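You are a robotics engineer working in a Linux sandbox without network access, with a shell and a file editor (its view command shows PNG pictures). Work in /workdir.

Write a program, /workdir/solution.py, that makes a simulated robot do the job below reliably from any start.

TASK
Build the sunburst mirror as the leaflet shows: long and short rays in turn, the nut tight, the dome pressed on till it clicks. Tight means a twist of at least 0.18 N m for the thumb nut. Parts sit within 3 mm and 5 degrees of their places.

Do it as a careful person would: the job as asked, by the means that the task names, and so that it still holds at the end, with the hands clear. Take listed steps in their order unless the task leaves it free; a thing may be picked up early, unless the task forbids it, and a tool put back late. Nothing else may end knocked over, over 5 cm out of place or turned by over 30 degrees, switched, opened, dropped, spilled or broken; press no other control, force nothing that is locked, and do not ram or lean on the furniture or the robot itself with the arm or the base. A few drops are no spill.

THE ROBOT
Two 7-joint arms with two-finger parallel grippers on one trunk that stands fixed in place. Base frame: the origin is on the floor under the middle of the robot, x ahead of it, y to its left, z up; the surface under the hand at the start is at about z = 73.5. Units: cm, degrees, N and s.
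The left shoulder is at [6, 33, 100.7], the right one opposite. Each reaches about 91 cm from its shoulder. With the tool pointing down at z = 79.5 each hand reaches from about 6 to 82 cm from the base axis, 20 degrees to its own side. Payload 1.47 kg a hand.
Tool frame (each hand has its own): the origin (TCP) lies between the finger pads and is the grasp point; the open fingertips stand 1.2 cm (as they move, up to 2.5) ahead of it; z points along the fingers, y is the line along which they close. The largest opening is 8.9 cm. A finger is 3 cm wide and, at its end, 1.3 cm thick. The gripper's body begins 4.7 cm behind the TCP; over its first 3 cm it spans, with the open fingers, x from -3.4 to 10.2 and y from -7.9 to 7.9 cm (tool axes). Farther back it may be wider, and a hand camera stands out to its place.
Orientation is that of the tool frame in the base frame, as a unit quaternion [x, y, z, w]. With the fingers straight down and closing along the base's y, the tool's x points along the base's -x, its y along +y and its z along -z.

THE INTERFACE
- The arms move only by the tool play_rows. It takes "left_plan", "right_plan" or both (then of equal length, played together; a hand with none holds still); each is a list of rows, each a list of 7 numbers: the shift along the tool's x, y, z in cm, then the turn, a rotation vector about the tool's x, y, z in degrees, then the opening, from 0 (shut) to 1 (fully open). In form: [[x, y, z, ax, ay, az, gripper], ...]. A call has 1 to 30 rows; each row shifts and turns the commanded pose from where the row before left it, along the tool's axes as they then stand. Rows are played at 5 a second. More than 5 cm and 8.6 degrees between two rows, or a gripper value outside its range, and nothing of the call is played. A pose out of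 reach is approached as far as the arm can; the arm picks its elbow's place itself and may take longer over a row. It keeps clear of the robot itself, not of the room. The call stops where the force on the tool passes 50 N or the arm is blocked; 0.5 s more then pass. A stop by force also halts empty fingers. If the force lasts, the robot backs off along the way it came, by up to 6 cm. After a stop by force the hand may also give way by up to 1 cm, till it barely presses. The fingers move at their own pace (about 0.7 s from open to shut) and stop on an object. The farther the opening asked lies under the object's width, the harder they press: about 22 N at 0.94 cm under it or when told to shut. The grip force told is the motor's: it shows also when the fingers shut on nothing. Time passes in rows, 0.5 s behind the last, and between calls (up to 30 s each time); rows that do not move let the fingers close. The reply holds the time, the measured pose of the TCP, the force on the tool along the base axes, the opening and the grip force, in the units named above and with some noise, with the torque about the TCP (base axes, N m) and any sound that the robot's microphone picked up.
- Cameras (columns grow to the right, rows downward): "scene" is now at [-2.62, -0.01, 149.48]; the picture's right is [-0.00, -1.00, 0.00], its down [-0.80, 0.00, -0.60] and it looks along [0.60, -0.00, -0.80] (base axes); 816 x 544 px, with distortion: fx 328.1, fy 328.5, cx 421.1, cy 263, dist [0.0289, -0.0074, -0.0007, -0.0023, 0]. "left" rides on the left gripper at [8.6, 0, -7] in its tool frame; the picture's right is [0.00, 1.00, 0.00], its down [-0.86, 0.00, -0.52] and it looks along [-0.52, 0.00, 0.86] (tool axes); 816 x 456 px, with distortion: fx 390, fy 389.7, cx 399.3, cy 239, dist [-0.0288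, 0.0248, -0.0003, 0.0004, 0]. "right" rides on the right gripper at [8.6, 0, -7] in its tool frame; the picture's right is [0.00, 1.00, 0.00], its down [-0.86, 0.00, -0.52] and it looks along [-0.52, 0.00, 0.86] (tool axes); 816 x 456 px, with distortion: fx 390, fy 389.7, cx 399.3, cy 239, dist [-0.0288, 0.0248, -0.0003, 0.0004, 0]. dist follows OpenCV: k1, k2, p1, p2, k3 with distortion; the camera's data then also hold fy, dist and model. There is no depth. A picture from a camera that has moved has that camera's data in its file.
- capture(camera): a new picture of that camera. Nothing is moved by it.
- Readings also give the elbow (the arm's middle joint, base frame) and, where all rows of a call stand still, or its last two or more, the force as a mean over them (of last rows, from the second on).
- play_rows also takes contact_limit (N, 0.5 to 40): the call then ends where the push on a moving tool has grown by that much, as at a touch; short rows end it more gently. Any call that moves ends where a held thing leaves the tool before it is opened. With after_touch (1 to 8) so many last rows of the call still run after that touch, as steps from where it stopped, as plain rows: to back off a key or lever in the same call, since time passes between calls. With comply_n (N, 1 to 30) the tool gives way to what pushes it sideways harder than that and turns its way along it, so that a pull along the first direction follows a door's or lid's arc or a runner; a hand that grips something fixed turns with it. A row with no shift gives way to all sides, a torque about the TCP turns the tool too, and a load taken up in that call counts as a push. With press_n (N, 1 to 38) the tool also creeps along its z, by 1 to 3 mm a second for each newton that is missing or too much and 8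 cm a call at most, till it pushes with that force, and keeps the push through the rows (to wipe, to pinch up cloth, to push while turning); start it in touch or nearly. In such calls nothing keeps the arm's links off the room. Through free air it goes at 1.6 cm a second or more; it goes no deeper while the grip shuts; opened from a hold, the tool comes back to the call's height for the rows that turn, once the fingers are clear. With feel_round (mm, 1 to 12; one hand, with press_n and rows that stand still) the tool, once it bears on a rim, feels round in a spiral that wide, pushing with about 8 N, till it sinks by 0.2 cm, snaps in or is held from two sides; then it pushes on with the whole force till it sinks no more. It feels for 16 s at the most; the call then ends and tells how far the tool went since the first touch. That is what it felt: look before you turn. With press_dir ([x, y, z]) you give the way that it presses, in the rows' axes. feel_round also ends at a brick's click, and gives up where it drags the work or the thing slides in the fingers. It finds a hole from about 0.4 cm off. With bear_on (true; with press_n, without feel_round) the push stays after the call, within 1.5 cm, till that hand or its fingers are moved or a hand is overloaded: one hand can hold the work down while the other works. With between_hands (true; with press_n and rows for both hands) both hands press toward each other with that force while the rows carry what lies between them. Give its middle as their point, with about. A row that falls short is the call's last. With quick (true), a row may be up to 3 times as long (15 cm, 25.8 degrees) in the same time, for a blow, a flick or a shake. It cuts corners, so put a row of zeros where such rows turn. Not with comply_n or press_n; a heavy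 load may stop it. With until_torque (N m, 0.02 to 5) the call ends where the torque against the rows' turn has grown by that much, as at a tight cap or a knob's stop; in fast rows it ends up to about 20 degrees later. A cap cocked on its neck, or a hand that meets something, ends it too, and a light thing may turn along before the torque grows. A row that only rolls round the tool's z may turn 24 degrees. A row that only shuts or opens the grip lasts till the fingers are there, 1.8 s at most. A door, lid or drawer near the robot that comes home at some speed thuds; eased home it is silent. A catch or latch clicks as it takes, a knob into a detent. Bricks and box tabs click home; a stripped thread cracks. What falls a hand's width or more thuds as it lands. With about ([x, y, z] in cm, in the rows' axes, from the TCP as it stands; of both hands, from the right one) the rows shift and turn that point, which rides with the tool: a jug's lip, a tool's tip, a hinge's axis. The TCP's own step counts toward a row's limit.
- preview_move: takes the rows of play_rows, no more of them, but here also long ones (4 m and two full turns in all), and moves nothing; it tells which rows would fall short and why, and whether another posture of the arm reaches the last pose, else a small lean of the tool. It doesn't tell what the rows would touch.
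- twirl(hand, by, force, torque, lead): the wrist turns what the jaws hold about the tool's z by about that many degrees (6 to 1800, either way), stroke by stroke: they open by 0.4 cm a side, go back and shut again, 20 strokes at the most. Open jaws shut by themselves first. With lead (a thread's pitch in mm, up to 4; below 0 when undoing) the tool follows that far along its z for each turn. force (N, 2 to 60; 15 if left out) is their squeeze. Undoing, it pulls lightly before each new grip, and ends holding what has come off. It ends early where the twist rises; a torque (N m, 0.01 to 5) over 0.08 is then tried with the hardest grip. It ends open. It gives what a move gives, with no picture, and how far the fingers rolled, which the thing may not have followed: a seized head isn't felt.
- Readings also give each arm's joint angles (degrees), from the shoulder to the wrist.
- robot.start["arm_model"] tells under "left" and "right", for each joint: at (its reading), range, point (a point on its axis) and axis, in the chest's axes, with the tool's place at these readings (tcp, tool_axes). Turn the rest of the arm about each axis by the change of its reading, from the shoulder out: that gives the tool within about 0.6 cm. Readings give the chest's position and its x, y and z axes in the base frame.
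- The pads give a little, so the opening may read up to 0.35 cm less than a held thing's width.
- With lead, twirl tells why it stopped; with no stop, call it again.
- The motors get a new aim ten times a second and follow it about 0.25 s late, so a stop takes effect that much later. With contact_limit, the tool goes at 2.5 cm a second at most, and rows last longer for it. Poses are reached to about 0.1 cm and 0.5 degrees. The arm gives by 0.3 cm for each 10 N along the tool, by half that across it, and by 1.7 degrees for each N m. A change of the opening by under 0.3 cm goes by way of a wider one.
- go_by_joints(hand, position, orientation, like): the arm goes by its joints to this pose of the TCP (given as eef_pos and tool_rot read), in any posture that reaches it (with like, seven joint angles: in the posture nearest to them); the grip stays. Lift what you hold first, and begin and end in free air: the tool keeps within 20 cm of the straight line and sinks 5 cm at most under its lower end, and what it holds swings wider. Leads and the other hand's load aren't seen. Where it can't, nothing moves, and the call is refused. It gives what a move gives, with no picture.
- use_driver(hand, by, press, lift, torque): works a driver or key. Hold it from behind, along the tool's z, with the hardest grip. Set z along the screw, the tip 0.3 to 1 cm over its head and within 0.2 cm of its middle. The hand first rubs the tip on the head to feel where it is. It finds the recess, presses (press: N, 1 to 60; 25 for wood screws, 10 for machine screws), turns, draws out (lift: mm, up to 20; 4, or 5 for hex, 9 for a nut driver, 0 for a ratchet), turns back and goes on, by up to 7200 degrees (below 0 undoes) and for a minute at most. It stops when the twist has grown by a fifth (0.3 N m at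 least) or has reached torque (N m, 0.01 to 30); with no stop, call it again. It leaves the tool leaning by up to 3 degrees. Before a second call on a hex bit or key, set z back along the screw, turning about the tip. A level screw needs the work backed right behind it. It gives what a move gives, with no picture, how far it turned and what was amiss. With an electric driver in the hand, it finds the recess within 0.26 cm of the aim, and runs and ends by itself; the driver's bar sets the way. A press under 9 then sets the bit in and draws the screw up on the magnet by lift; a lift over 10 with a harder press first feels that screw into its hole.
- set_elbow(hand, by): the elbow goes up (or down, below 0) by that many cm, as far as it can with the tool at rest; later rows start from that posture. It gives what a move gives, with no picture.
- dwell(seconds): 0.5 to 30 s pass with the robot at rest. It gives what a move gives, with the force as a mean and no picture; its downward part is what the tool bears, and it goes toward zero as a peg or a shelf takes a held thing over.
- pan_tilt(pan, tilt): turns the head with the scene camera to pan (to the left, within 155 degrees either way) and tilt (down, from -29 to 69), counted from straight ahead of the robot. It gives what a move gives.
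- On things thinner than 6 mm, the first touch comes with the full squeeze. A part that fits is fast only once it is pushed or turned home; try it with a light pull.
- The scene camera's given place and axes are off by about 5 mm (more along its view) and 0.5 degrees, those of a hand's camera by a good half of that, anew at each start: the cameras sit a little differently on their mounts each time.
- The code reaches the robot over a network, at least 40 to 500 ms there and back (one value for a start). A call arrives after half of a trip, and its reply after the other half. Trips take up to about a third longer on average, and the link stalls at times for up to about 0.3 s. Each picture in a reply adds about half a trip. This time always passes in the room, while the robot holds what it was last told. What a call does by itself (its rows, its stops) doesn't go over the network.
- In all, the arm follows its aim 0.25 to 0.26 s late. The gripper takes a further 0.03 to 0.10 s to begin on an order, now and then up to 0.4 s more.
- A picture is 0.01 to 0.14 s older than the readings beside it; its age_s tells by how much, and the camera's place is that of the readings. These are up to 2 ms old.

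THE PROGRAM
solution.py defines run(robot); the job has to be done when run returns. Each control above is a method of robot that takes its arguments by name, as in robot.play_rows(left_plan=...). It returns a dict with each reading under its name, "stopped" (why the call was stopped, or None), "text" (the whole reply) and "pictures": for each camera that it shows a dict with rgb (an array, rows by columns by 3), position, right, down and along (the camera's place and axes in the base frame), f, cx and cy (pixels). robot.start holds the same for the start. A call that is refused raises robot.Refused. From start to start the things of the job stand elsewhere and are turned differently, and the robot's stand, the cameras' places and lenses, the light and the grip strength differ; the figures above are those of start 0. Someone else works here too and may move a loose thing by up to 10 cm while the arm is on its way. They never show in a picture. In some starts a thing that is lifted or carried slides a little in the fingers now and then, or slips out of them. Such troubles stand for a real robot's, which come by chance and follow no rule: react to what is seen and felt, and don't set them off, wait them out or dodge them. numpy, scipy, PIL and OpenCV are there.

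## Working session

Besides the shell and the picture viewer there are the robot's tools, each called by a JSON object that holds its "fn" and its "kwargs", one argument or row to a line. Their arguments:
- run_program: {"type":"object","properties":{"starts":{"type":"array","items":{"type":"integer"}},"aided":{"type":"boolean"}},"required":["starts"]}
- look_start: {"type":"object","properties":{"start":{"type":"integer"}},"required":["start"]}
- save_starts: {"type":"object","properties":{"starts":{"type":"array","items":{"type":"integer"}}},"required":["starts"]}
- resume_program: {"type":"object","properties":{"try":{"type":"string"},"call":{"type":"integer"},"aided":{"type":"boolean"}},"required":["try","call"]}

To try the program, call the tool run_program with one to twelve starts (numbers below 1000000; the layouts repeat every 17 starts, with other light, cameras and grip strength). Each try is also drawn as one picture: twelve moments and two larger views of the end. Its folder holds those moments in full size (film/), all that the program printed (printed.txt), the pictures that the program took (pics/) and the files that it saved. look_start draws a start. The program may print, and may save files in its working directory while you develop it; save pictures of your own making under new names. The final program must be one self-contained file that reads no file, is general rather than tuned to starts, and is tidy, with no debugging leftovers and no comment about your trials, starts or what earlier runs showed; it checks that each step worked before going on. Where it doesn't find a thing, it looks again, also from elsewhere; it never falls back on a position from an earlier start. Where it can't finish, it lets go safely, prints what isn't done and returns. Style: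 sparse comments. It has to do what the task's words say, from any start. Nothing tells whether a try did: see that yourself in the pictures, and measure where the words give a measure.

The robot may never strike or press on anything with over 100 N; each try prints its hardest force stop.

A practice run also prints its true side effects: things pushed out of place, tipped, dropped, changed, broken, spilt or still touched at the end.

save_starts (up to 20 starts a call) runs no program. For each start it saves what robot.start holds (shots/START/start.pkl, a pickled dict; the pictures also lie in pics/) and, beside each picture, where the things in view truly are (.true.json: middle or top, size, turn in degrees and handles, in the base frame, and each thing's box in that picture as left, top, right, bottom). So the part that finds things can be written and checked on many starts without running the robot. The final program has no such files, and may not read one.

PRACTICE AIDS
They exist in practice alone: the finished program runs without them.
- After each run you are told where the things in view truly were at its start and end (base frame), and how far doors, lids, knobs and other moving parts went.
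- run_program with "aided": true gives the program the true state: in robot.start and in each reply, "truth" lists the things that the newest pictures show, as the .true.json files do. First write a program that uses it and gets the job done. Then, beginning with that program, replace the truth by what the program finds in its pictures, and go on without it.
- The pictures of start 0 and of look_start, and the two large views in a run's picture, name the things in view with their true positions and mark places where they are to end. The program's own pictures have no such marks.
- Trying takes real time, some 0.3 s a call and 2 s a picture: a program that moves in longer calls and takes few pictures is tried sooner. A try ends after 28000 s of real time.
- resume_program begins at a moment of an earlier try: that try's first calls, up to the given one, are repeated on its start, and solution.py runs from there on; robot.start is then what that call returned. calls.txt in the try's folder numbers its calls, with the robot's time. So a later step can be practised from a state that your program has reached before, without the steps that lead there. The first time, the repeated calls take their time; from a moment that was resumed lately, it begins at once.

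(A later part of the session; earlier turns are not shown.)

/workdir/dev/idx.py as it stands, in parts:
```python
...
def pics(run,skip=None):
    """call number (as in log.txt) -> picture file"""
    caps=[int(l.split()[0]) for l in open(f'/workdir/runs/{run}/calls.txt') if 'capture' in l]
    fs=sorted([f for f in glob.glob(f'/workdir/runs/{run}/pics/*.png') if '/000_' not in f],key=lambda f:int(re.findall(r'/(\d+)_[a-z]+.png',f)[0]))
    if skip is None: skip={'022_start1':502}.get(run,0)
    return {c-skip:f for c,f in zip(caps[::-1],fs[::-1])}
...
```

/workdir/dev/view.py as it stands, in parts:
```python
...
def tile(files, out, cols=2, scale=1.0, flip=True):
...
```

{"fn": "run_program", "kwargs": {
  "starts": [102,103,104,105,106,107,108,109,110,111,112,113]
}}

```text
start 102: the program ran to its end; ended at 1498 s after 670 calls; force stops 0; side effects: none; picture: runs/030_start102/film.png
truly, at the start (base frame, cm): slotted mirror hub middle [55.0, 2.2, 74.9], turned -81.0 degrees; long gold ray middle [59.9, 13.8, 74.2], turned 8.0 degrees; short silver ray middle [43.7, -17.4, 74.2], turned -112.0 degrees; long gold ray middle [47.8, 22.3, 74.2], turned 136.0 degrees; short silver ray middle [43.8, -36.8, 74.2], turned 32.0 degrees; long gold ray middle [46.8, 32.3, 74.2], turned -11.0 degrees; short silver ray middle [36.2, -27.4, 74.2], turned 90.0 degrees; long gold ray middle [56.2, 34.9, 74.2], turned -89.0 degrees; short silver ray middle [44.8, 0.7, 74.2], turned 69.0 degrees; long gold ray middle [69.7, 6.4, 74.2], turned 170.0 degrees; short silver ray middle [38.4, 2.8, 74.2], turned -68.0 degrees; long gold ray middle [76.0, 22.9, 74.2], turned -171.0 degrees; short silver ray middle [52.1, -31.9, 74.2], turned -98.0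 degrees; round mirror bezel middle [70.4, 40.8, 74.2], turned -119.0 degrees; thumb nut middle [49.3, -8.6, 74.1], turned 120.0 degrees; mirror dome middle [53.0, -20.8, 74.6], turned 110.0 degrees
truly, at the end (base frame, cm): slotted mirror hub middle [49.5, 5.9, 74.9], turned -82.0 degrees; long gold ray middle [56.1, 11.3, 74.2], turned 40.0 degrees; short silver ray middle [42.6, 4.8, 74.2], turned -171.0 degrees; long gold ray middle [48.1, 14.4, 74.2], turned 100.0 degrees; short silver ray middle [56.4, 6.9, 74.2], turned 9.0 degrees; long gold ray middle [57.5, 2.8, 74.2], turned -21.0 degrees; short silver ray middle [53.8, 0.4, 74.2], turned -52.0 degrees; long gold ray middle [41.5, 9.0, 74.2], turned 160.0 degrees; short silver ray middle [47.0, -0.6, 74.2], turned -111.0 degrees; long gold ray middle [42.9, 0.5, 74.2], turned -141.0 degrees; short silver ray middle [45.1, 11.3, 74.2], turned 130.0 degrees; long gold ray middle [50.8, -2.6, 74.2], turned -81.0 degrees; short silver ray middle [52.0, 12.4, 74.2], turned 70.0 degrees; round mirror bezel middle [49.5, 5.8, 75.6], turned -152.0 degrees; mirror dome middle [49.5, 5.9, 76.6], turned 62.0 degrees; black mirror tile middle [42.8, -49.8, 74.2], turned 80.0 degrees
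the nut doesn't come tight

start 103: the program ran to its end; ended at 1362 s after 602 calls; force stops 0; side effects: none; picture: runs/030_start103/film.png
truly, at the start (base frame, cm): slotted mirror hub middle [55.1, 4.8, 74.9], turned -101.0 degrees; long gold ray middle [66.0, 1.9, 74.2], turned 98.0 degrees; short silver ray middle [58.1, -21.5, 74.2], turned 58.0 degrees; long gold ray middle [49.0, 23.5, 74.2], turned -85.0 degrees; short silver ray middle [48.3, -30.4, 74.2], turned 129.0 degrees; long gold ray middle [56.2, 35.1, 74.2], turned -4.0 degrees; short silver ray middle [62.6, -45.0, 74.2], turned 127.0 degrees; long gold ray middle [81.8, 16.2, 74.2], turned 109.0 degrees; short silver ray middle [72.6, 10.6, 74.2], turned 67.0 degrees; long gold ray middle [62.8, 20.1, 74.2], turned -178.0 degrees; short silver ray middle [56.5, -36.1, 74.2], turned 98.0 degrees; long gold ray middle [70.6, 33.1, 74.2], turned 178.0 degrees; short silver ray middle [67.4, -11.9, 74.2], turned -124.0 degrees; round mirror bezel middle [51.6, 44.5, 74.2], turned -166.0 degrees; thumb nut middle [45.7, -43.3, 74.1], turned -23.0 degrees; mirror dome middle [67.1, -29.1, 74.6], turned 20.0 degrees
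truly, at the end (base frame, cm): slotted mirror hub middle [54.1, 3.3, 74.9], turned -100.0 degrees; long gold ray middle [46.1, 0.3, 74.2], turned -159.0 degrees; short silver ray middle [56.5, -3.3, 74.2], turned -69.0 degrees; long gold ray middle [47.5, 8.7, 74.2], turned 141.0 degrees; short silver ray middle [49.7, -2.1, 74.2], turned -129.0 degrees; long gold ray middle [62.1, 6.3, 74.2], turned 21.0 degrees; short silver ray middle [58.5, 8.6, 74.2], turned 51.0 degrees; long gold ray middle [60.7, -2.2, 74.2], turned -39.0 degrees; short silver ray middle [51.7, 9.8, 74.2], turned 111.0 degrees; long gold ray middle [55.5, 11.8, 74.2], turned 80.0 degrees; short silver ray middle [61.0, 2.1, 74.2], turned -9.0 degrees; long gold ray middle [52.8, -5.2, 74.2], turned -99.0 degrees; short silver ray middle [47.2, 4.4, 74.2], turned 171.0 degrees; round mirror bezel middle [54.1, 3.2, 75.6], turned 159.0 degrees; mirror dome middle [54.1, 3.3, 76.6], turned 57.0 degrees; black mirror tile middle [47.8, -49.8, 74.2], turned 80.0 degrees
the long has been moved

start 104: the program ran to its end; ended at 1510 s after 663 calls; force stops 0; side effects: none; picture: runs/030_start104/film.png
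truly, at the start (base frame, cm): slotted mirror hub middle [50.1, 0.9, 74.9], turned 168.0 degrees; long gold ray middle [34.4, -3.4, 74.2], turned -134.0 degrees; short silver ray middle [66.3, -3.2, 74.2], turned -14.0 degrees; long gold ray middle [37.5, 39.7, 74.2], turned 75.0 degrees; short silver ray middle [62.1, -14.4, 74.2], turned -86.0 degrees; long gold ray middle [41.6, 23.1, 74.2], turned -91.0 degrees; short silver ray middle [32.5, -40.6, 74.2], turned -152.0 degrees; long gold ray middle [70.3, 4.9, 74.2], turned -22.0 degrees; short silver ray middle [54.3, -17.1, 74.2], turned 106.0 degrees; long gold ray middle [66.3, 15.4, 74.2], turned -32.0 degrees; short silver ray middle [46.2, -27.5, 74.2], turned -162.0 degrees; long gold ray middle [37.1, 8.2, 74.2], turned 52.0 degrees; short silver ray middle [61.8, -28.5, 74.2], turned -63.0 degrees; round mirror bezel middle [53.0, 34.2, 74.2], turned -12.0 degrees; thumb nut middle [46.3, -44.5, 74.1], turned -173.0 degrees; mirror dome middle [42.7, -18.5, 74.6], turned 147.0 degrees
truly, at the end (base frame, cm): slotted mirror hub middle [48.9, 7.1, 74.9], turned 163.0 degrees; long gold ray middle [42.6, 1.2, 74.2], turned -137.0 degrees; short silver ray middle [44.1, 12.2, 74.2], turned 134.0 degrees; long gold ray middle [55.1, 12.9, 74.2], turned 43.0 degrees; short silver ray middle [55.6, 8.6, 74.2], turned 13.0 degrees; long gold ray middle [46.8, 15.4, 74.2], turned 105.0 degrees; short silver ray middle [53.6, 1.9, 74.2], turned -47.0 degrees; long gold ray middle [50.7, -1.3, 74.2], turned -77.0 degrees; short silver ray middle [42.0, 5.5, 74.2], turned -167.0 degrees; long gold ray middle [57.0, 4.5, 74.2], turned -17.0 degrees; short silver ray middle [46.8, 0.4, 74.2], turned -107.0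 degrees; long gold ray middle [40.6, 9.6, 74.2], turned 163.0 degrees; short silver ray middle [50.9, 13.7, 74.2], turned 73.0 degrees; round mirror bezel middle [48.9, 7.0, 75.6], turned -45.0 degrees; mirror dome middle [48.9, 7.1, 76.6], turned 176.0 degrees; black mirror tile middle [37.8, -54.8, 74.2], turned 80.0 degrees
the views of the hub don't agree

start 105: the program ran to its end; ended at 1568 s after 721 calls; force stops 0; side effects: none; picture: runs/030_start105/film.png
truly, at the start (base frame, cm): slotted mirror hub middle [66.3, 16.1, 74.9], turned 87.0 degrees; long gold ray middle [51.5, 1.1, 74.2], turned 22.0 degrees; short silver ray middle [69.6, -11.5, 74.2], turned -123.0 degrees; long gold ray middle [79.6, 28.3, 74.2], turned 34.0 degrees; short silver ray middle [49.7, 14.6, 74.2], turned -117.0 degrees; long gold ray middle [47.1, 39.0, 74.2], turned 110.0 degrees; short silver ray middle [48.3, -22.3, 74.2], turned -173.0 degrees; long gold ray middle [66.9, 31.5, 74.2], turned 167.0 degrees; short silver ray middle [49.7, -15.4, 74.2], turned -42.0 degrees; long gold ray middle [80.0, 43.8, 74.2], turned -160.0 degrees; short silver ray middle [68.1, 1.8, 74.2], turned 127.0 degrees; long gold ray middle [50.2, 28.7, 74.2], turned -23.0 degrees; short silver ray middle [60.9, -14.9, 74.2], turned -147.0 degrees; round mirror bezel middle [60.8, 53.1, 74.2], turned 143.0 degrees; thumb nut middle [50.0, -7.7, 74.1], turned 134.0 degrees; mirror dome middle [66.2, -27.7, 74.6], turned -160.0 degrees
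truly, at the end (base frame, cm): slotted mirror hub middle [54.9, 3.6, 74.9], turned 85.0 degrees; long gold ray middle [46.4, 4.3, 74.2], turned 176.0 degrees; short silver ray middle [61.1, 6.5, 74.2], turned 25.0 degrees; long gold ray middle [63.4, 2.9, 74.2], turned -4.0 degrees; short silver ray middle [49.1, 7.6, 74.2], turned 146.0 degrees; long gold ray middle [58.5, -4.2, 74.2], turned -65.0 degrees; short silver ray middle [48.6, 0.6, 74.2], turned -155.0 degrees; long gold ray middle [51.2, 11.3, 74.2], turned 116.0 degrees; short silver ray middle [60.6, -0.4, 74.2], turned -35.0 degrees; long gold ray middle [50.0, -3.5, 74.2], turned -124.0 degrees; short silver ray middle [55.4, 10.5, 74.2], turned 86.0 degrees; long gold ray middle [59.7, 10.6, 74.2], turned 56.0 degrees; short silver ray middle [54.3, -3.4, 74.2], turned -94.0 degrees; round mirror bezel middle [54.9, 3.5, 75.6], turned 97.0 degrees; mirror dome middle [54.9, 3.6, 76.6], turned -123.0 degrees; silver mirror tile middle [47.8, -48.1, 74.2], turned 86.0 degrees

start 106: the program ran to its end; ended at 1867 s after 816 calls; force stops 0; side effects: none; picture: runs/030_start106/film.png
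truly, at the start (base frame, cm): slotted mirror hub middle [65.8, 11.2, 74.9], turned -87.0 degrees; long gold ray middle [76.8, 29.1, 74.2], turned -74.0 degrees; short silver ray middle [78.4, 15.8, 74.2], turned -99.0 degrees; long gold ray middle [68.8, 26.4, 74.2], turned 103.0 degrees; short silver ray middle [54.1, -2.1, 74.2], turned 95.0 degrees; long gold ray middle [64.9, 36.8, 74.2], turned 159.0 degrees; short silver ray middle [72.9, 0.2, 74.2], turned -158.0 degrees; long gold ray middle [53.9, 22.1, 74.2], turned 80.0 degrees; short silver ray middle [73.6, -14.5, 74.2], turned -85.0 degrees; long gold ray middle [62.7, 55.7, 74.2], turned 30.0 degrees; short silver ray middle [59.6, -4.5, 74.2], turned 58.0 degrees; long gold ray middle [50.5, 41.6, 74.2], turned 122.0 degrees; short silver ray middle [61.3, -20.0, 74.2], turned 16.0 degrees; round mirror bezel middle [77.2, 49.9, 74.2], turned -69.0 degrees; thumb nut middle [51.4, -16.1, 74.1], turned 22.0 degrees; mirror dome middle [69.9, -23.8, 74.6], turned -173.0 degrees
truly, at the end (base frame, cm): slotted mirror hub middle [57.1, 0.4, 74.9], turned -85.0 degrees; long gold ray middle [53.5, -7.4, 74.2], turned -114.0 degrees; short silver ray middle [62.7, 4.4, 74.2], turned 35.0 degrees; long gold ray middle [48.6, -0.4, 74.2], turned -175.0 degrees; short silver ray middle [50.7, 3.3, 74.2], turned 155.0 degrees; long gold ray middle [60.6, 8.2, 74.2], turned 65.0 degrees; short silver ray middle [63.4, -2.5, 74.2], turned -24.0 degrees; long gold ray middle [52.1, 7.4, 74.2], turned 125.0 degrees; short silver ray middle [56.4, 7.3, 74.2], turned 95.0 degrees; long gold ray middle [62.0, -6.6, 74.2], turned -54.0 degrees; short silver ray middle [51.4, -3.6, 74.2], turned -145.0 degrees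; long gold ray middle [65.6, 1.2, 74.2], turned 6.0 degrees; short silver ray middle [57.7, -6.5, 74.2], turned -84.0 degrees; round mirror bezel middle [57.1, 0.4, 75.6], turned -113.0 degrees; mirror dome middle [57.1, 0.4, 76.6], turned -154.0 degrees; silver mirror tile middle [52.8, -48.1, 74.2], turned 86.0 degrees
no room for the fingers round the long
the fingers missed the short

start 107: the program ran to its end; ended at 1214 s after 602 calls; force stops 0; side effects: none; picture: runs/030_start107/film.png
truly, at the start (base frame, cm): slotted mirror hub middle [55.7, 5.2, 74.9], turned 84.0 degrees; long gold ray middle [38.4, -20.4, 74.2], turned -86.0 degrees; short silver ray middle [45.8, -4.6, 74.2], turned 88.0 degrees; long gold ray middle [32.1, 7.7, 74.2], turned 150.0 degrees; short silver ray middle [40.2, -35.3, 74.2], turned 24.0 degrees; long gold ray middle [38.7, 26.7, 74.2], turned 1.0 degrees; short silver ray middle [30.6, -25.8, 74.2], turned 88.0 degrees; long gold ray middle [49.2, 14.4, 74.2], turned -3.0 degrees; short silver ray middle [36.7, -6.8, 74.2], turned 90.0 degrees; long gold ray middle [52.7, 30.2, 74.2], turned -4.0 degrees; short silver ray middle [53.6, -16.9, 74.2], turned -49.0 degrees; long gold ray middle [51.2, 22.0, 74.2], turned 178.0 degrees; short silver ray middle [66.8, -47.7, 74.2], turned 166.0 degrees; round mirror bezel middle [34.1, 37.9, 74.2], turned 124.0 degrees; thumb nut middle [35.3, -47.9, 74.1], turned -118.0 degrees; mirror dome middle [50.9, -27.7, 74.6], turned -136.0 degrees
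truly, at the end (base frame, cm): slotted mirror hub middle [46.9, 5.0, 74.9], turned 84.0 degrees; long gold ray middle [41.9, -2.0, 74.2], turned -126.0 degrees; short silver ray middle [40.6, 2.1, 74.2], turned -155.0 degrees; long gold ray middle [38.4, 5.8, 74.2], turned 176.0 degrees; short silver ray middle [52.5, 0.9, 74.2], turned -37.0 degrees; long gold ray middle [55.4, 4.0, 74.2], turned -7.0 degrees; short silver ray middle [47.6, 11.9, 74.2], turned 86.0 degrees; long gold ray middle [51.9, 11.9, 74.2], turned 54.0 degrees; short silver ray middle [41.2, 9.1, 74.2], turned 146.0 degrees; long gold ray middle [50.3, -2.9, 74.2], turned -67.0 degrees; short silver ray middle [46.2, -1.9, 74.2], turned -96.0 degrees; long gold ray middle [43.3, 12.7, 74.2], turned 116.0 degrees; short silver ray middle [53.2, 7.8, 74.2], turned 24.0 degrees; round mirror bezel middle [46.9, 5.0, 75.6], turned 72.0 degrees; mirror dome middle [46.9, 5.0, 76.6], turned -93.0 degrees; black mirror tile middle [32.8, -54.8, 74.2], turned 80.0 degrees

start 108: the program ran to its end; ended at 1210 s after 578 calls; force stops 0; side effects: none; picture: runs/030_start108/film.png
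truly, at the start (base frame, cm): slotted mirror hub middle [61.9, -1.8, 74.9], turned -83.0 degrees; long gold ray middle [48.2, 11.3, 74.2], turned 65.0 degrees; short silver ray middle [49.4, -11.3, 74.2], turned -90.0 degrees; long gold ray middle [53.9, 22.9, 74.2], turned -3.0 degrees; short silver ray middle [58.9, -17.3, 74.2], turned 53.0 degrees; long gold ray middle [50.5, 27.2, 74.2], turned 0.0 degrees; short silver ray middle [57.2, -35.5, 74.2], turned -128.0 degrees; long gold ray middle [73.6, 13.1, 74.2], turned 170.0 degrees; short silver ray middle [68.2, -19.0, 74.2], turned 11.0 degrees; long gold ray middle [66.1, 7.6, 74.2], turned 5.0 degrees; short silver ray middle [56.1, -25.7, 74.2], turned 5.0 degrees; long gold ray middle [67.5, 33.6, 74.2], turned 15.0 degrees; short silver ray middle [69.3, -44.7, 74.2], turned 110.0 degrees; round mirror bezel middle [52.8, 37.6, 74.2], turned 120.0 degrees; thumb nut middle [61.1, -53.1, 74.1], turned -75.0 degrees; mirror dome middle [46.7, -27.2, 74.6], turned -115.0 degrees
truly, at the end (base frame, cm): slotted mirror hub middle [55.5, 0.5, 74.9], turned -84.0 degrees; long gold ray middle [50.4, 7.4, 74.2], turned 127.0 degrees; short silver ray middle [49.1, 3.3, 74.2], turned 157.0 degrees; long gold ray middle [64.0, 1.4, 74.2], turned 7.0 degrees; short silver ray middle [56.3, -6.5, 74.2], turned -83.0 degrees; long gold ray middle [60.6, -6.5, 74.2], turned -53.0 degrees; short silver ray middle [49.9, -3.7, 74.2], turned -143.0 degrees; long gold ray middle [47.0, -0.5, 74.2], turned -173.0 degrees; short silver ray middle [54.7, 7.3, 74.2], turned 97.0 degrees; long gold ray middle [58.9, 8.3, 74.2], turned 67.0 degrees; short silver ray middle [61.8, -2.4, 74.2], turned -23.0 degrees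; long gold ray middle [52.1, -7.4, 74.2], turned -113.0 degrees; short silver ray middle [61.1, 4.5, 74.2], turned 37.0 degrees; round mirror bezel middle [55.5, 0.4, 75.6], turned 86.0 degrees; mirror dome middle [55.5, 0.5, 76.6], turned -96.0 degrees; black mirror tile middle [47.8, -54.8, 74.2], turned 80.0 degrees

start 109: the program ran to its end; ended at 1518 s after 765 calls; force stops 0; side effects: none; picture: runs/030_start109/film.png
truly, at the start (base frame, cm): slotted mirror hub middle [44.4, 19.3, 74.9], turned 94.0 degrees; long gold ray middle [52.8, 60.9, 74.2], turned -169.0 degrees; short silver ray middle [56.4, 20.6, 74.2], turned -53.0 degrees; long gold ray middle [35.3, 34.1, 74.2], turned 18.0 degrees; short silver ray middle [37.5, -22.0, 74.2], turned -118.0 degrees; long gold ray middle [32.1, 23.7, 74.2], turned 74.0 degrees; short silver ray middle [30.1, -17.5, 74.2], turned 74.0 degrees; long gold ray middle [55.6, 32.3, 74.2], turned -125.0 degrees; short silver ray middle [42.3, 0.3, 74.2], turned -171.0 degrees; long gold ray middle [53.2, 44.7, 74.2], turned 7.0 degrees; short silver ray middle [37.9, 6.5, 74.2], turned -2.0 degrees; long gold ray middle [51.3, 50.9, 74.2], turned 173.0 degrees; short silver ray middle [55.4, -10.3, 74.2], turned 112.0 degrees; round mirror bezel middle [35.5, 53.6, 74.2], turned 103.0 degrees; thumb nut middle [50.6, -25.9, 74.1], turned -155.0 degrees; mirror dome middle [55.1, 5.5, 74.6], turned 111.0 degrees
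truly, at the end (base frame, cm): slotted mirror hub middle [41.8, 15.9, 74.9], turned 89.0 degrees; long gold ray middle [49.1, 11.5, 74.2], turned -31.0 degrees; short silver ray middle [45.4, 21.9, 74.2], turned 60.0 degrees; long gold ray middle [49.3, 20.0, 74.2], turned 29.0 degrees; short silver ray middle [45.2, 9.8, 74.2], turned -61.0 degrees; long gold ray middle [34.5, 20.3, 74.2], turned 150.0 degrees; short silver ray middle [38.2, 10.0, 74.2], turned -121.0 degrees; long gold ray middle [41.9, 24.5, 74.2], turned 90.0 degrees; short silver ray middle [34.9, 16.0, 74.2], turned -180.0 degrees; long gold ray middle [41.7, 7.4, 74.2], turned -91.0 degrees; short silver ray middle [38.4, 22.0, 74.2], turned 120.0 degrees; long gold ray middle [34.4, 11.7, 74.2], turned -150.0 degrees; short silver ray middle [48.8, 15.8, 74.2], turned -1.0 degrees; round mirror bezel middle [41.9, 15.9, 75.6], turned 46.0 degrees; thumb nut middle [41.8, 15.9, 75.9], turned 33.0 degrees; mirror dome middle [41.8, 15.9, 76.6], turned -110.0 degrees
the nut doesn't go onto the stud

start 110: the program ran to its end; ended at 1317 s after 612 calls; force stops 0; side effects: none; picture: runs/030_start110/film.png
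truly, at the start (base frame, cm): slotted mirror hub middle [44.0, 3.0, 74.9], turned -90.0 degrees; long gold ray middle [42.3, 17.0, 74.2], turned -67.0 degrees; short silver ray middle [39.2, -8.9, 74.2], turned -3.0 degrees; long gold ray middle [37.7, 43.8, 74.2], turned -63.0 degrees; short silver ray middle [34.5, -41.2, 74.2], turned 45.0 degrees; long gold ray middle [34.8, 26.8, 74.2], turned 170.0 degrees; short silver ray middle [44.9, -34.5, 74.2], turned -10.0 degrees; long gold ray middle [57.0, 19.6, 74.2], turned -176.0 degrees; short silver ray middle [55.5, -37.6, 74.2], turned -15.0 degrees; long gold ray middle [31.9, 9.8, 74.2], turned 140.0 degrees; short silver ray middle [48.2, -13.8, 74.2], turned 9.0 degrees; long gold ray middle [57.1, -5.6, 74.2], turned 89.0 degrees; short silver ray middle [38.1, -25.5, 74.2], turned 12.0 degrees; round mirror bezel middle [60.1, 31.0, 74.2], turned 14.0 degrees; thumb nut middle [33.4, -15.2, 74.1], turned 115.0 degrees; mirror dome middle [47.7, -23.7, 74.6], turned -14.0 degrees
truly, at the end (base frame, cm): slotted mirror hub middle [44.9, 3.7, 74.9], turned -93.0 degrees; long gold ray middle [40.9, 11.3, 74.2], turned 119.0 degrees; short silver ray middle [44.6, -3.3, 74.2], turned -93.0 degrees; long gold ray middle [53.5, 3.2, 74.2], turned -3.0 degrees; short silver ray middle [38.7, 0.5, 74.2], turned -153.0 degrees; long gold ray middle [40.3, -3.5, 74.2], turned -123.0 degrees; short silver ray middle [45.2, 10.6, 74.2], turned 88.0 degrees; long gold ray middle [49.5, 10.9, 74.2], turned 58.0 degrees; short silver ray middle [51.1, 6.8, 74.2], turned 27.0 degrees; long gold ray middle [36.4, 4.0, 74.2], turned 179.0 degrees; short silver ray middle [50.8, -0.1, 74.2], turned -34.0 degrees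; long gold ray middle [48.8, -4.0, 74.2], turned -64.0 degrees; short silver ray middle [39.0, 7.4, 74.2], turned 148.0 degrees; round mirror bezel middle [44.9, 3.7, 75.6], turned -24.0 degrees; mirror dome middle [44.9, 3.7, 76.6], turned 14.0 degrees; black mirror tile middle [32.8, -49.8, 74.2], turned 80.0 degrees
the fingers missed the long

start 111: the program ran to its end; ended at 1568 s after 753 calls; force stops 0; side effects: none; picture: runs/030_start111/film.png
truly, at the start (base frame, cm): slotted mirror hub middle [59.8, 19.4, 74.9], turned 8.0 degrees; long gold ray middle [50.6, 33.5, 74.2], turned -168.0 degrees; short silver ray middle [51.6, 8.6, 74.2], turned 159.0 degrees; long gold ray middle [53.0, 41.1, 74.2], turned -20.0 degrees; short silver ray middle [45.0, -8.2, 74.2], turned -27.0 degrees; long gold ray middle [66.9, 44.9, 74.2], turned 136.0 degrees; short silver ray middle [56.1, -25.1, 74.2], turned -79.0 degrees; long gold ray middle [71.4, 35.4, 74.2], turned 12.0 degrees; short silver ray middle [57.6, -14.0, 74.2], turned -179.0 degrees; long gold ray middle [84.4, 40.3, 74.2], turned -72.0 degrees; short silver ray middle [69.8, 8.4, 74.2], turned -74.0 degrees; long gold ray middle [78.9, 17.2, 74.2], turned -89.0 degrees; short silver ray middle [65.8, -20.3, 74.2], turned -157.0 degrees; round mirror bezel middle [57.9, 57.2, 74.2], turned 169.0 degrees; thumb nut middle [55.9, -8.9, 74.1], turned -69.0 degrees; mirror dome middle [54.7, -2.2, 74.6], turned 8.0 degrees
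truly, at the end (base frame, cm): slotted mirror hub middle [54.6, 2.7, 74.9], turned 6.0 degrees; long gold ray middle [53.6, 11.2, 74.2], turned 98.0 degrees; short silver ray middle [50.5, 8.3, 74.2], turned 128.0 degrees; long gold ray middle [61.5, 7.7, 74.2], turned 36.0 degrees; short silver ray middle [47.7, 1.9, 74.2], turned -172.0 degrees; long gold ray middle [46.7, 6.1, 74.2], turned 158.0 degrees; short silver ray middle [58.7, -3.0, 74.2], turned -55.0 degrees; long gold ray middle [62.4, -0.8, 74.2], turned -25.0 degrees; short silver ray middle [61.5, 3.4, 74.2], turned 5.0 degrees; long gold ray middle [55.5, -5.8, 74.2], turned -84.0 degrees; short silver ray middle [57.4, 9.1, 74.2], turned 67.0 degrees; long gold ray middle [47.8, -2.4, 74.2], turned -143.0 degrees; short silver ray middle [51.8, -3.7, 74.2], turned -113.0 degrees; round mirror bezel middle [54.6, 2.7, 75.6], turned 110.0 degrees; mirror dome middle [54.6, 2.7, 76.6], turned 79.0 degrees; silver mirror tile middle [47.8, -48.1, 74.2], turned 86.0 degrees
the fingers missed the long

start 112: the program ran to its end; ended at 1727 s after 839 calls; force stops 0; side effects: none; picture: runs/030_start112/film.png
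truly, at the start (base frame, cm): slotted mirror hub middle [55.2, 1.1, 74.9], turned 76.0 degrees; long gold ray middle [37.6, 7.7, 74.2], turned -107.0 degrees; short silver ray middle [44.3, -18.6, 74.2], turned -46.0 degrees; long gold ray middle [49.1, 22.8, 74.2], turned -5.0 degrees; short silver ray middle [36.7, -45.5, 74.2], turned 33.0 degrees; long gold ray middle [43.1, 27.2, 74.2], turned 2.0 degrees; short silver ray middle [38.9, -28.7, 74.2], turned -92.0 degrees; long gold ray middle [76.4, 11.3, 74.2], turned -89.0 degrees; short silver ray middle [58.1, -24.0, 74.2], turned 32.0 degrees; long gold ray middle [49.3, 13.4, 74.2], turned 3.0 degrees; short silver ray middle [54.4, -15.5, 74.2], turned 43.0 degrees; long gold ray middle [38.3, 37.4, 74.2], turned -122.0 degrees; short silver ray middle [55.3, -45.7, 74.2], turned -36.0 degrees; round mirror bezel middle [50.8, 37.8, 74.2], turned -29.0 degrees; thumb nut middle [62.9, -10.2, 74.1], turned -23.0 degrees; mirror dome middle [48.6, -35.4, 74.6], turned -156.0 degrees
truly, at the end (base frame, cm): slotted mirror hub middle [53.0, 0.4, 74.9], turned 75.0 degrees; long gold ray middle [44.8, -1.9, 74.2], turned -163.0 degrees; short silver ray middle [48.0, -4.5, 74.2], turned -135.0 degrees; long gold ray middle [61.2, 2.7, 74.2], turned 16.0 degrees; short silver ray middle [57.8, 5.4, 74.2], turned 46.0 degrees; long gold ray middle [50.8, -7.8, 74.2], turned -105.0 degrees; short silver ray middle [46.2, 2.2, 74.2], turned 166.0 degrees; long gold ray middle [59.1, -5.5, 74.2], turned -44.0 degrees; short silver ray middle [59.7, -1.3, 74.2], turned -15.0 degrees; long gold ray middle [55.1, 8.7, 74.2], turned 77.0 degrees; short silver ray middle [54.8, -6.3, 74.2], turned -75.0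 degrees; long gold ray middle [46.8, 6.4, 74.2], turned 136.0 degrees; short silver ray middle [51.1, 7.1, 74.2], turned 107.0 degrees; round mirror bezel middle [52.9, 0.4, 75.6], turned -62.0 degrees; mirror dome middle [53.0, 0.4, 76.6], turned -120.0 degrees; black mirror tile middle [37.8, -54.8, 74.2], turned 80.0 degrees
the left arm was stopped in row 10 (left hand): the held thing left the tool; the commanded pose is now the measured one
the fingers missed the long
the nut is not in the fingers
the nut doesn't come tight

start 113: the program ran to its end; ended at 1466 s after 654 calls; force stops 0; side effects: none; picture: runs/030_start113/film.png
truly, at the start (base frame, cm): slotted mirror hub middle [42.5, 7.8, 74.9], turned -108.0 degrees; long gold ray middle [52.9, 44.2, 74.2], turned 95.0 degrees; short silver ray middle [44.6, -27.7, 74.2], turned 73.0 degrees; long gold ray middle [54.9, 20.2, 74.2], turned -24.0 degrees; short silver ray middle [57.9, -16.9, 74.2], turned -27.0 degrees; long gold ray middle [53.6, 2.7, 74.2], turned 77.0 degrees; short silver ray middle [39.5, -20.6, 74.2], turned -177.0 degrees; long gold ray middle [41.3, 27.3, 74.2], turned 68.0 degrees; short silver ray middle [40.9, -7.2, 74.2], turned 151.0 degrees; long gold ray middle [67.4, 26.7, 74.2], turned 45.0 degrees; short silver ray middle [60.2, -37.3, 74.2], turned -56.0 degrees; long gold ray middle [62.7, 46.7, 74.2], turned -102.0 degrees; short silver ray middle [36.8, -29.4, 74.2], turned -48.0 degrees; round mirror bezel middle [40.7, 41.6, 74.2], turned 159.0 degrees; thumb nut middle [64.1, -27.4, 74.1], turned 122.0 degrees; mirror dome middle [61.9, 7.6, 74.6], turned -82.0 degrees
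truly, at the end (base frame, cm): slotted mirror hub middle [42.7, 8.1, 74.9], turned -111.0 degrees; long gold ray middle [45.7, 16.1, 74.2], turned 70.0 degrees; short silver ray middle [41.6, 15.0, 74.2], turned 100.0 degrees; long gold ray middle [51.1, 9.4, 74.2], turned 10.0 degrees; short silver ray middle [49.2, 5.6, 74.2], turned -21.0 degrees; long gold ray middle [48.1, 1.4, 74.2], turned -50.0 degrees; short silver ray middle [36.2, 10.6, 74.2], turned 159.0 degrees; long gold ray middle [37.2, 14.7, 74.2], turned 130.0 degrees; short silver ray middle [37.3, 3.7, 74.2], turned -140.0 degrees; long gold ray middle [39.7, 0.1, 74.2], turned -110.0 degrees; short silver ray middle [48.0, 12.5, 74.2], turned 40.0 degrees; long gold ray middle [34.3, 6.6, 74.2], turned -170.0 degrees; short silver ray middle [43.8, 1.2, 74.2], turned -81.0 degrees; round mirror bezel middle [42.6, 8.1, 75.6], turned 111.0 degrees; mirror dome middle [42.7, 8.1, 76.6], turned -81.0 degrees; black mirror tile middle [37.8, -44.8, 74.2], turned 80.0 degrees
the right arm was stopped in row 11 (right hand): the held thing left the tool; the commanded pose is now the measured one
the fingers missed the long
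```

```bash
cd /workdir; ls runs/030_start102; ls runs/030_start102/film | head -20; cat runs/030_start102/printed.txt; grep -c . runs/030_start102/calls.txt; python3 -c "
from PIL import Image; print(Image.open('runs/030_start102/film.png').size)"
```

```text
calls.txt
film
film.png
pics
printed.txt
solution.py
00_0s.png
01_32s.png
02_111s.png
03_173s.png
04_248s.png
05_348s.png
06_546s.png
07_748s.png
08_923s.png
09_1083s.png
10_1333s.png
11_1498s.png
the nut doesn't come tight
670
(1280, 1000)
```

View /workdir/runs/030_start109/film.png

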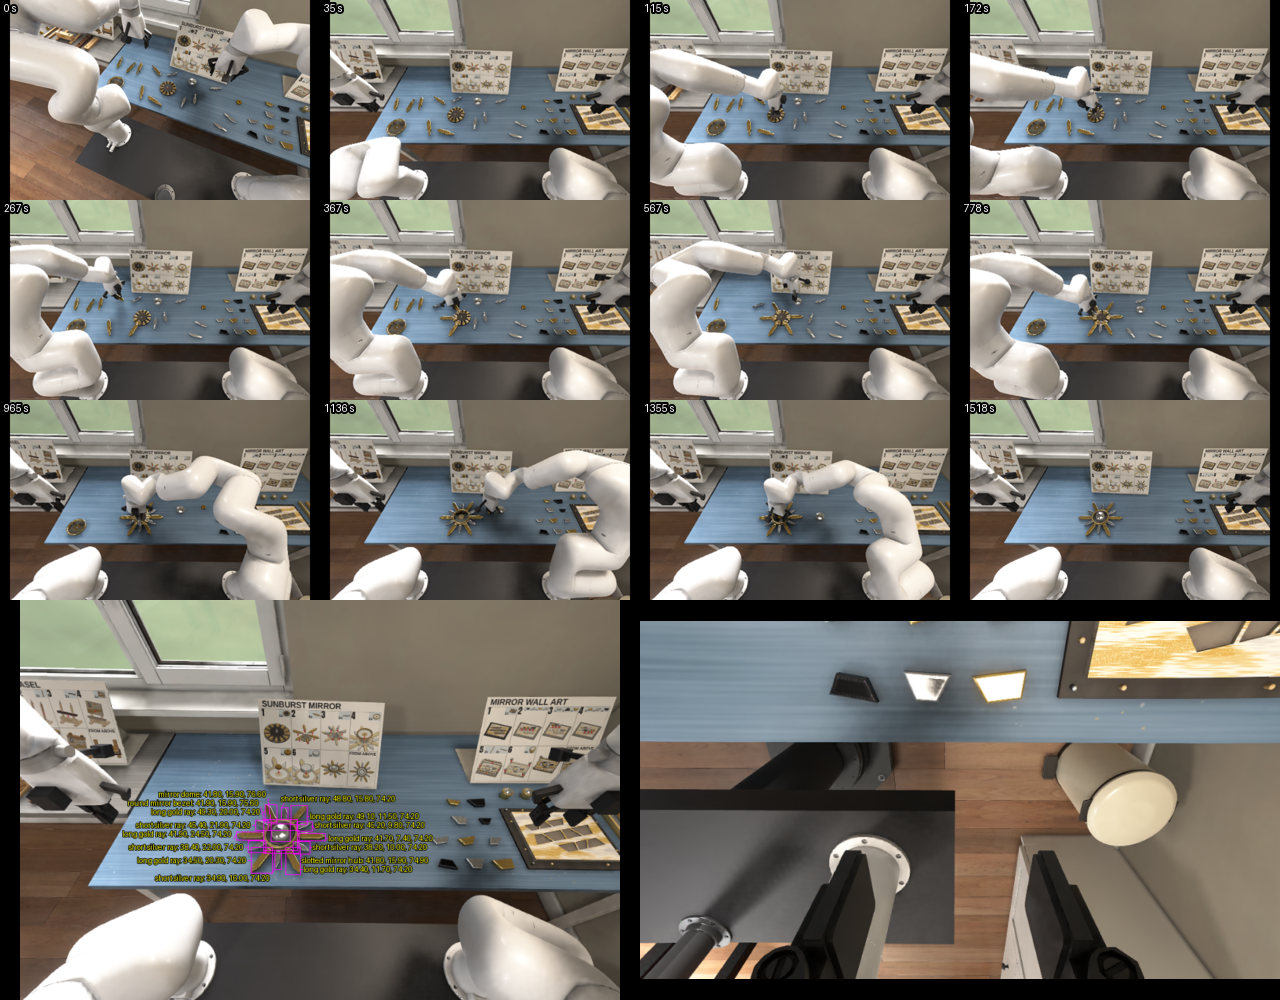

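```bash
cd /workdir; grep -n -A14 "TESTDROP dome" runs/029_start31/log.txt | cut -c1-330; cat dev/idx.py; cat dev/view.py; grep -hE " stud " runs/028_start*/log.txt | awk 'NR%3==2' | cut -c1-90
```

```text
227:1071 TROUBLE TESTDROP dome 2541.20 right [38.3, 7.9, 83.0] o7.88 hub[40.0,11.1,74.9]-13.0;long[34.2,4.7,74.2]-132.0;short[33.3,8.9,74.2]-161.0;short[38.4,4.2,74.2]-103.0;bezel[40.0,11.0,75.6]40.0;nut[40.0,11.1,75.9]116.0;dome[37.5,5.0,77.0]13.0
228-1071 
229-1083 search <dome 37.51 5.49 76.4 z1.25 s0.20> roll 0 pitch 5.60 | true [-0.01, -0.49] z 77.0 yaw 13.0 t22
230-1113 survey [] 1
231-1124 search <dome 37.60 5.45 74.6 z1.35 s0.33> roll 0 pitch 4.50 | true [-0.1, -0.45] z 77.0 yaw 13.0 t22
232-1137 search <dome 33.60 -60.46 -7.8 z0.62 s0.11> roll 0 pitch 32.28 | true [3.9, 65.46] z 77.0 yaw 13.0 t22
233-1148 search <dome 22.17 -57.95 -14.3 z3.79 s0.21> roll 0 pitch 13.76 | true [15.33, 62.95] z 77.0 yaw 13.0 t22
234-1159 search <dome 56.87 -61.49 179.4 z0.00 s0.24> roll 0 pitch 0.00 | true [-19.37, 66.49] z 77.0 yaw 13.0 t22
235-1170 search <dome 24.30 -45.28 -13.0 z0.64 s-0.05> roll 0 pitch 21.83 | true [13.2, 50.28] z 77.0 yaw 13.0 t22
236-1183 search <dome 48.98 -53.15 -19.4 z0.60 s-0.12> roll 0 pitch 34.09 | true [-11.48, 58.15] z 77.0 yaw 13.0 t22
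237-1183 TROUBLE not found: dome 2809.60 right [49.9, -53.0, 90.5] o1.03 
238-1183 
239-1195 search <dome 55.23 -60.79 -178.0 z1.42 s0.01> roll 0 pitch 58.88 | true [-17.73, 65.79] z 77.0 yaw 13.0 t22
240-1225 survey [] 1
241-1236 search <dome 37.64 5.45 103.6 z1.38 s0.32> roll 0 pitch 5.74 | true [-0.14, -0.45] z 77.0 yaw 13.0 t22
import glob,re,sys,os
def pics(run,skip=None):
    """call number (as in log.txt) -> picture file"""
    caps=[int(l.split()[0]) for l in open(f'/workdir/runs/{run}/calls.txt') if 'capture' in l]
    fs=sorted([f for f in glob.glob(f'/workdir/runs/{run}/pics/*.png') if '/000_' not in f],key=lambda f:int(re.findall(r'/(\d+)_[a-z]+.png',f)[0]))
    if skip is None: skip={'022_start1':502}.get(run,0)
    return {c-skip:f for c,f in zip(caps[::-1],fs[::-1])}
def mounts(run):
    m={}
    if run.startswith('022'): run='019_start1'
    for l in open(f'/workdir/runs/{run}/log.txt'):
        w=l.split()
        if len(w)>2 and w[1]=='mount' and 'None' not in l: m[w[2]]=eval(l[l.index('['):l.index(']')+1])
    return m
if __name__=='__main__':
    p=pics(sys.argv[1]); print(' '.join(p[int(c)] for c in sys.argv[2:]))
import sys, cv2, numpy as np
def tile(files, out, cols=2, scale=1.0, flip=True):
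    ims=[]
    for f in files:
        im=cv2.imread(f)
        if flip and 'scene' not in f: im=im[::-1,::-1].copy()
        im=cv2.resize(im,None,fx=scale,fy=scale,interpolation=cv2.INTER_CUBIC if scale>1 else cv2.INTER_AREA)
        cv2.putText(im,f.split('/')[-1],(5,18),0,0.6,(0,255,255),1)
        ims.append(im)
    h=max(i.shape[0] for i in ims); w=max(i.shape[1] for i in ims)
    ims=[cv2.copyMakeBorder(i,0,h-i.shape[0],0,w-i.shape[1],0) for i in ims]
    while len(ims)%cols: ims.append(np.zeros_like(ims[0]))
    cv2.imwrite(out,np.vstack([np.hstack(ims[i:i+cols]) for i in range(0,len(ims),cols)]))
if __name__=='__main__':
    tile(sys.argv[4:], sys.argv[1], int(sys.argv[2]), float(sys.argv[3]))
 441 stud [-0.03, 0.07, 0.72] | true [-0.11, 0.07] z 76.7 yaw -20.0 t0
 542 stud [-0.06, -0.01, 0.75] | true [-0.07, 0.0] z 76.7 yaw 93.0 t0
 484 stud [-0.08, 0.03, 0.72] | true [-0.23, 0.08] z 76.7 yaw 55.0 t0
 453 stud [0.03, 0.11, 0.72] | true [-0.01, 0.13] z 76.7 yaw 73.0 t0
 596 stud [0.06, 0.03, 0.75] | true [0.02, 0.02] z 76.7 yaw -134.0 t0
 445 stud [0.0, 0.04, 0.72] | true [0.02, 0.06] z 76.7 yaw 114.0 t0
 470 stud [-0.02, -0.06, 0.74] | true [-0.02, -0.07] z 76.7 yaw -87.0 t0
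 486 stud [0.01, 0.04, 0.72] | true [-0.03, 0.07] z 76.7 yaw 13.0 t0
 611 stud [-0.09, 0.02, 0.72] | true [-0.15, 0.08] z 76.7 yaw 119.0 t0
 495 stud [0.01, 0.0, 0.72] | true [-0.02, 0.04] z 76.7 yaw 154.0 t0
 458 stud [0.04, -0.12, 0.71] | true [-0.01, -0.12] z 76.7 yaw -32.0 t0
 578 stud [-0.07, 0.01, 0.7] | true [-0.05, -0.01] z 76.7 yaw 43.0 t0
```

```bash
cd /workdir/dev; python3 - <<'E'
from idx import *
p=pics('029_start31'); ks=[k for k in sorted(p) if 1071<k<=1083]; print(ks)
from view import tile
tile([p[k] for k in ks][:4],'/workdir/tmp/v.png',2,0.85)
E
grep -hE "search <(dome|nut|bezel)" ../runs/02[3-9]*/log.txt | awk '!/true \[-?[0-9]{2}|true \[[-0-9.]+, -?[0-9]{2}/' | cut -c1-140; cat cases.py | head -30; cat t_fall.py | head -40
```

```text
[1075, 1077, 1079, 1081, 1083]
 851 search <nut 43.78 10.11 76.5 z1.55 s0.81> roll 0 pitch 1.80 | true [0.02, -0.01] z 75.5 yaw 13.0 t0
 879 search <nut 41.05 22.98 -14.9 z0.00 s0.61> roll 0 pitch 0.00 | true [0.05, 0.02] z 74.1 yaw 167.0 t0
1079 search <dome 47.42 2.65 7.4 z2.97 s0.62> roll 0 pitch 6.03 | true [-0.02, -0.05] z 77.5 yaw 64.0 t4
1111 search <dome 42.07 -12.91 -137.4 z0.00 s0.81> roll 0 pitch 0.00 | true [0.03, 0.01] z 74.6 yaw 179.0 t0
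 628 search <bezel 42.00 10.96 164.4 z1.48 s0.71> roll 0 pitch 0.54 | true [0.0, 0.04] z 75.6 yaw 110.0 t0
 657 search <bezel 38.94 -17.97 124.9 z0.00 s0.72> roll 0 pitch 0.00 | true [0.06, -0.03] z 74.2 yaw -146.0 t0
 709 search <nut 49.39 -1.85 129.4 z1.54 s0.84> roll 0 pitch 3.25 | true [0.11, -0.05] z 75.5 yaw -92.0 t0
 739 search <nut 39.97 -14.02 -77.0 z0.00 s0.86> roll 0 pitch 0.00 | true [0.03, 0.02] z 74.1 yaw 36.0 t0
 656 search <nut 57.30 -4.21 95.9 z2.21 s0.87> roll 0 pitch 37.04 | true [0.0, 0.01] z 76.3 yaw -19.0 t35
 678 search <nut 61.88 -8.47 51.8 z0.75 s0.83> roll 0 pitch 31.48 | true [0.12, -0.03] z 74.8 yaw 35.0 t29
 700 search <nut 61.74 -8.64 -117.2 z0.00 s0.86> roll 0 pitch 0.00 | true [0.06, 0.04] z 74.1 yaw 28.0 t0
 830 search <dome 52.52 -3.98 -44.9 z1.63 s0.30> roll 0 pitch 15.60 | true [-0.12, -0.32] z 76.8 yaw -180.0 t21
 871 search <dome 52.63 -3.84 77.6 z1.13 s0.15> roll 0 pitch 2.90 | true [-0.23, -0.46] z 76.8 yaw -180.0 t21
 985 search <dome 52.60 -3.83 77.1 z1.09 s0.18> roll 0 pitch 2.28 | true [-0.2, -0.47] z 76.8 yaw -180.0 t21
1095 search <dome 52.60 -3.85 78.8 z1.10 s0.18> roll 0 pitch 2.31 | true [-0.2, -0.45] z 76.8 yaw -180.0 t21
1210 search <dome 52.61 -3.85 31.2 z1.07 s0.14> roll 0 pitch 1.73 | true [-0.21, -0.45] z 76.8 yaw -180.0 t21
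1324 search <dome 52.60 -3.84 68.5 z1.12 s0.18> roll 0 pitch 3.06 | true [-0.2, -0.46] z 76.8 yaw -180.0 t21
1440 search <dome 52.55 -3.92 -133.3 z1.37 s0.26> roll 0 pitch 5.83 | true [-0.15, -0.38] z 76.8 yaw -180.0 t21
1555 search <dome 52.60 -3.82 81.5 z1.11 s0.17> roll 0 pitch 3.13 | true [-0.2, -0.48] z 76.8 yaw -180.0 t21
 865 search <bezel 48.28 11.65 107.8 z1.44 s0.76> roll 0 pitch 0.25 | true [0.02, 0.05] z 75.6 yaw -23.0 t0
 894 search <bezel 36.94 23.99 127.3 z0.00 s0.87> roll 0 pitch 0.00 | true [-0.04, 0.01] z 74.2 yaw 117.0 t0
 903 search <bezel 48.31 17.60 119.2 z1.46 s0.79> roll 0 pitch 0.45 | true [-0.01, 0.1] z 75.6 yaw -21.0 t0
 933 search <bezel 43.01 -13.05 -178.2 z0.00 s0.78> roll 0 pitch 0.00 | true [-0.01, 0.05] z 74.2 yaw 74.0 t0
 981 search <nut 55.86 0.92 -79.5 z1.42 s0.53> roll 0 pitch 15.42 | true [-0.06, 0.28] z 75.5 yaw 57.0 t180
1009 search <nut 45.99 -10.20 -101.4 z0.00 s0.43> roll 0 pitch 0.00 | true [0.01, 0.1] z 74.1 yaw 172.0 t180
1083 search <dome 37.51 5.49 76.4 z1.25 s0.20> roll 0 pitch 5.60 | true [-0.01, -0.49] z 77.0 yaw 13.0 t22
1124 search <dome 37.60 5.45 74.6 z1.35 s0.33> roll 0 pitch 4.50 | true [-0.1, -0.45] z 77.0 yaw 13.0 t22
1236 search <dome 37.64 5.45 103.6 z1.38 s0.32> roll 0 pitch 5.74 | true [-0.14, -0.45] z 77.0 yaw 13.0 t22
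1348 search <dome 37.63 5.45 91.1 z1.38 s0.32> roll 0 pitch 4.57 | true [-0.13, -0.45] z 77.0 yaw 13.0 t22
1460 search <dome 37.63 5.46 84.7 z1.37 s0.33> roll 0 pitch 4.49 | true [-0.13, -0.46] z 77.0 yaw 13.0 t22
1572 search <dome 37.61 5.48 82.7 z1.36 s0.31> roll 0 pitch 5.05 | true [-0.11, -0.48] z 77.0 yaw 13.0 t22
 951 search <nut 57.42 -5.75 79.1 z2.05 s0.88> roll 0 pitch 39.32 | true [-0.02, -0.05] z 76.0 yaw 120.0 t37
 979 search <nut 50.15 -15.43 -59.6 z0.00 s0.74> roll 0 pitch 0.00 | true [-0.05, 0.03] z 74.1 yaw 113.0 t0
1131 search <dome 58.07 -3.06 132.6 z2.84 s0.56> roll 0 pitch 0.14 | true [0.03, -0.04] z 77.5 yaw -164.0 t1
1160 search <dome 51.08 -17.93 -25.8 z0.00 s0.98> roll 0 pitch 0.00 | true [0.02, -0.07] z 74.6 yaw -116.0 t0
 711 search <dome 51.52 -7.82 146.0 z1.43 s0.45> roll 0 pitch 3.38 | true [0.08, -0.08] z 76.0 yaw -100.0 t0
 735 search <dome 47.04 -19.06 -21.6 z0.00 s0.98> roll 0 pitch 0.00 | true [-0.04, 0.06] z 74.6 yaw -67.0 t0
from off import *
import idx
KIND={'long gold ray': 'long', 'short silver ray': 'short', 'slotted mirror hub': 'hub', 'round mirror bezel': 'bezel', 'thumb nut': 'nut', 'mirror dome': 'dome'}
def load_cases(starts=(0,2,7,8,11,12,14,15),run='025'):
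    out=[]
    for s in starts:
        p=idx.pics(f'{run}_start{s}')
        for i,c in enumerate(pickle.load(open(f'../runs/{run}_start{s}/cases.pkl','rb'))):
            c['id']=f'{s}.{i}'; c['files']=[p[k] for k in c['calls']]; out.append(c)
    return out
def views_of(c): return [view(f,1.0,c['mount']) for f in c['files']]
def crop(v,p,r=8,size=240):
    u=v.project(p); s=390*r/np.linalg.norm(p-v.position)
    M=np.array([[size/2/s,0,size/2-u[0]*size/2/s],[0,size/2/s,size/2-u[1]*size/2/s]])
    return M
if __name__=='__main__':
    C={c['id']:c for c in load_cases()}; rows=[]
    for k in sys.argv[2:]:
        c=C[k]; row=[]
        for v in views_of(c):
            im=cv2.warpAffine(v.picture['rgb'][:,:,::-1].copy(),crop(v,np.array(c['mine']['centre']),size=300),(300,300),flags=cv2.INTER_CUBIC)
            row.append(im)
        row+=[np.zeros((300,300,3),np.uint8)]*(5-len(row))
        cv2.putText(row[0],f"{k} {c['kind']} t{c['mine']['tilt']}",(3,15),0,.55,(0,0,255),2); rows.append(np.hstack(row))
    cv2.imwrite(sys.argv[1],np.vstack(rows))
from cases import *
def known_of(c):
    ps=[]
    for d in c['known']:
        d=dict(d); d.pop('tilt',None); ps.append(Part(**d))
    return ps
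def from_truth(t):
    k=KIND[t['name']]; back=(PROFILE[k][0,0]+PROFILE[k][-1,0])/2 if k in RAYS else 0
    roll=(1 if 50<t['tilt']<130 else 2 if t['tilt']>=130 else 0) if k in RAYS else 0
    p=Part(k,np.array(t['centre'][:2])-back*unit(t['yaw']),t['yaw'],roll=roll); p.z=max(t['centre'][2]-p.height/2,TABLE); return p
def test(c,pic=None):
    V=views_of(c); t0=time.time(); m=c['mine']
    known=[q for p in known_of(c) if p.kind=="hub" for q in p.pieces()]
    known+=[from_truth(t) for t in c['truth'] if t is not m and t['centre']!=m['centre'] and KIND[t['name']]!='hub']
    S=Search(V,c["xy"],[q for p in known for q in p.solids()]); p=S.find(c['kind']); T=from_truth(m)
    d=p.xy-T.xy; ok=length(d)<0.8 and (p.kind not in RAYS or (abs(wrap(p.yaw-T.yaw))<12 and (p.roll if p.roll<3 else 1)==T.roll))
    other=next((s for x,s in S.fits if length(x[:2]-p.xy)>1.5 or abs(wrap(x[3]-p.yaw))>30 and p.kind in RAYS),-1)
    otherroll=next((s for x,s in S.fits if round(x[5]/90)%4!=p.roll),-1)
    print('OK ' if ok else 'BAD',c['id'],c['kind'],f"t{m['tilt']} off{length(T.xy-c['xy']):.0f} v{len(V)} | s{p.score:.2f} o{other:.2f} r{otherroll:.2f} rest{S.rests.max():.2f} d{length(d):.1f} dz{p.z-T.z:.1f} z{p.z-TABLE:.1f} roll{p.roll} pitch{p.pitch:.0f} {time.time()-t0:.0f}s",flush=True)
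    if pic is not None:
        x=S.fits[0][0]; A=attitude(*x[3:]); row=[]
        for v in V:
            M=crop(v,np.array(m['centre']),r=6,size=360); im=cv2.warpAffine(v.picture["rgb"][:,:,::-1].copy(),M,(360,360),flags=cv2.INTER_CUBIC)
            for u in v.project(moved(facing(solid_edges(p.kind),A,v.position-x[:3]),x[:3],A)[:,:3])@M[:,:2].T+M[:,2]:
                if abs(u).max()<1000: cv2.circle(im,(int(u[0]),int(u[1])),0,(0,255,0) if ok else (0,0,255),-1)
            row.append(im)
        row+=[np.zeros((360,360,3),np.uint8)]*(5-len(row)); cv2.putText(row[0],c['id'],(3,15),0,.55,(0,0,255),2); pic.append(np.hstack(row))
if __name__=='__main__':
    C=load_cases(); a=sys.argv[1:]
    if a[0]=='all':
        for c in [c for c in C if c['tag'].startswith('drop') or c['mine']['tilt']>50 and int(c['id'].split('.')[1])%3==0][int(a[1])::2]: test(c)
    else:
        pic=[]; C={c['id']:c for c in C}
        for k in a: test(C[k],pic)
        cv2.imwrite('../tmp/a.png',np.vstack(pic))
```

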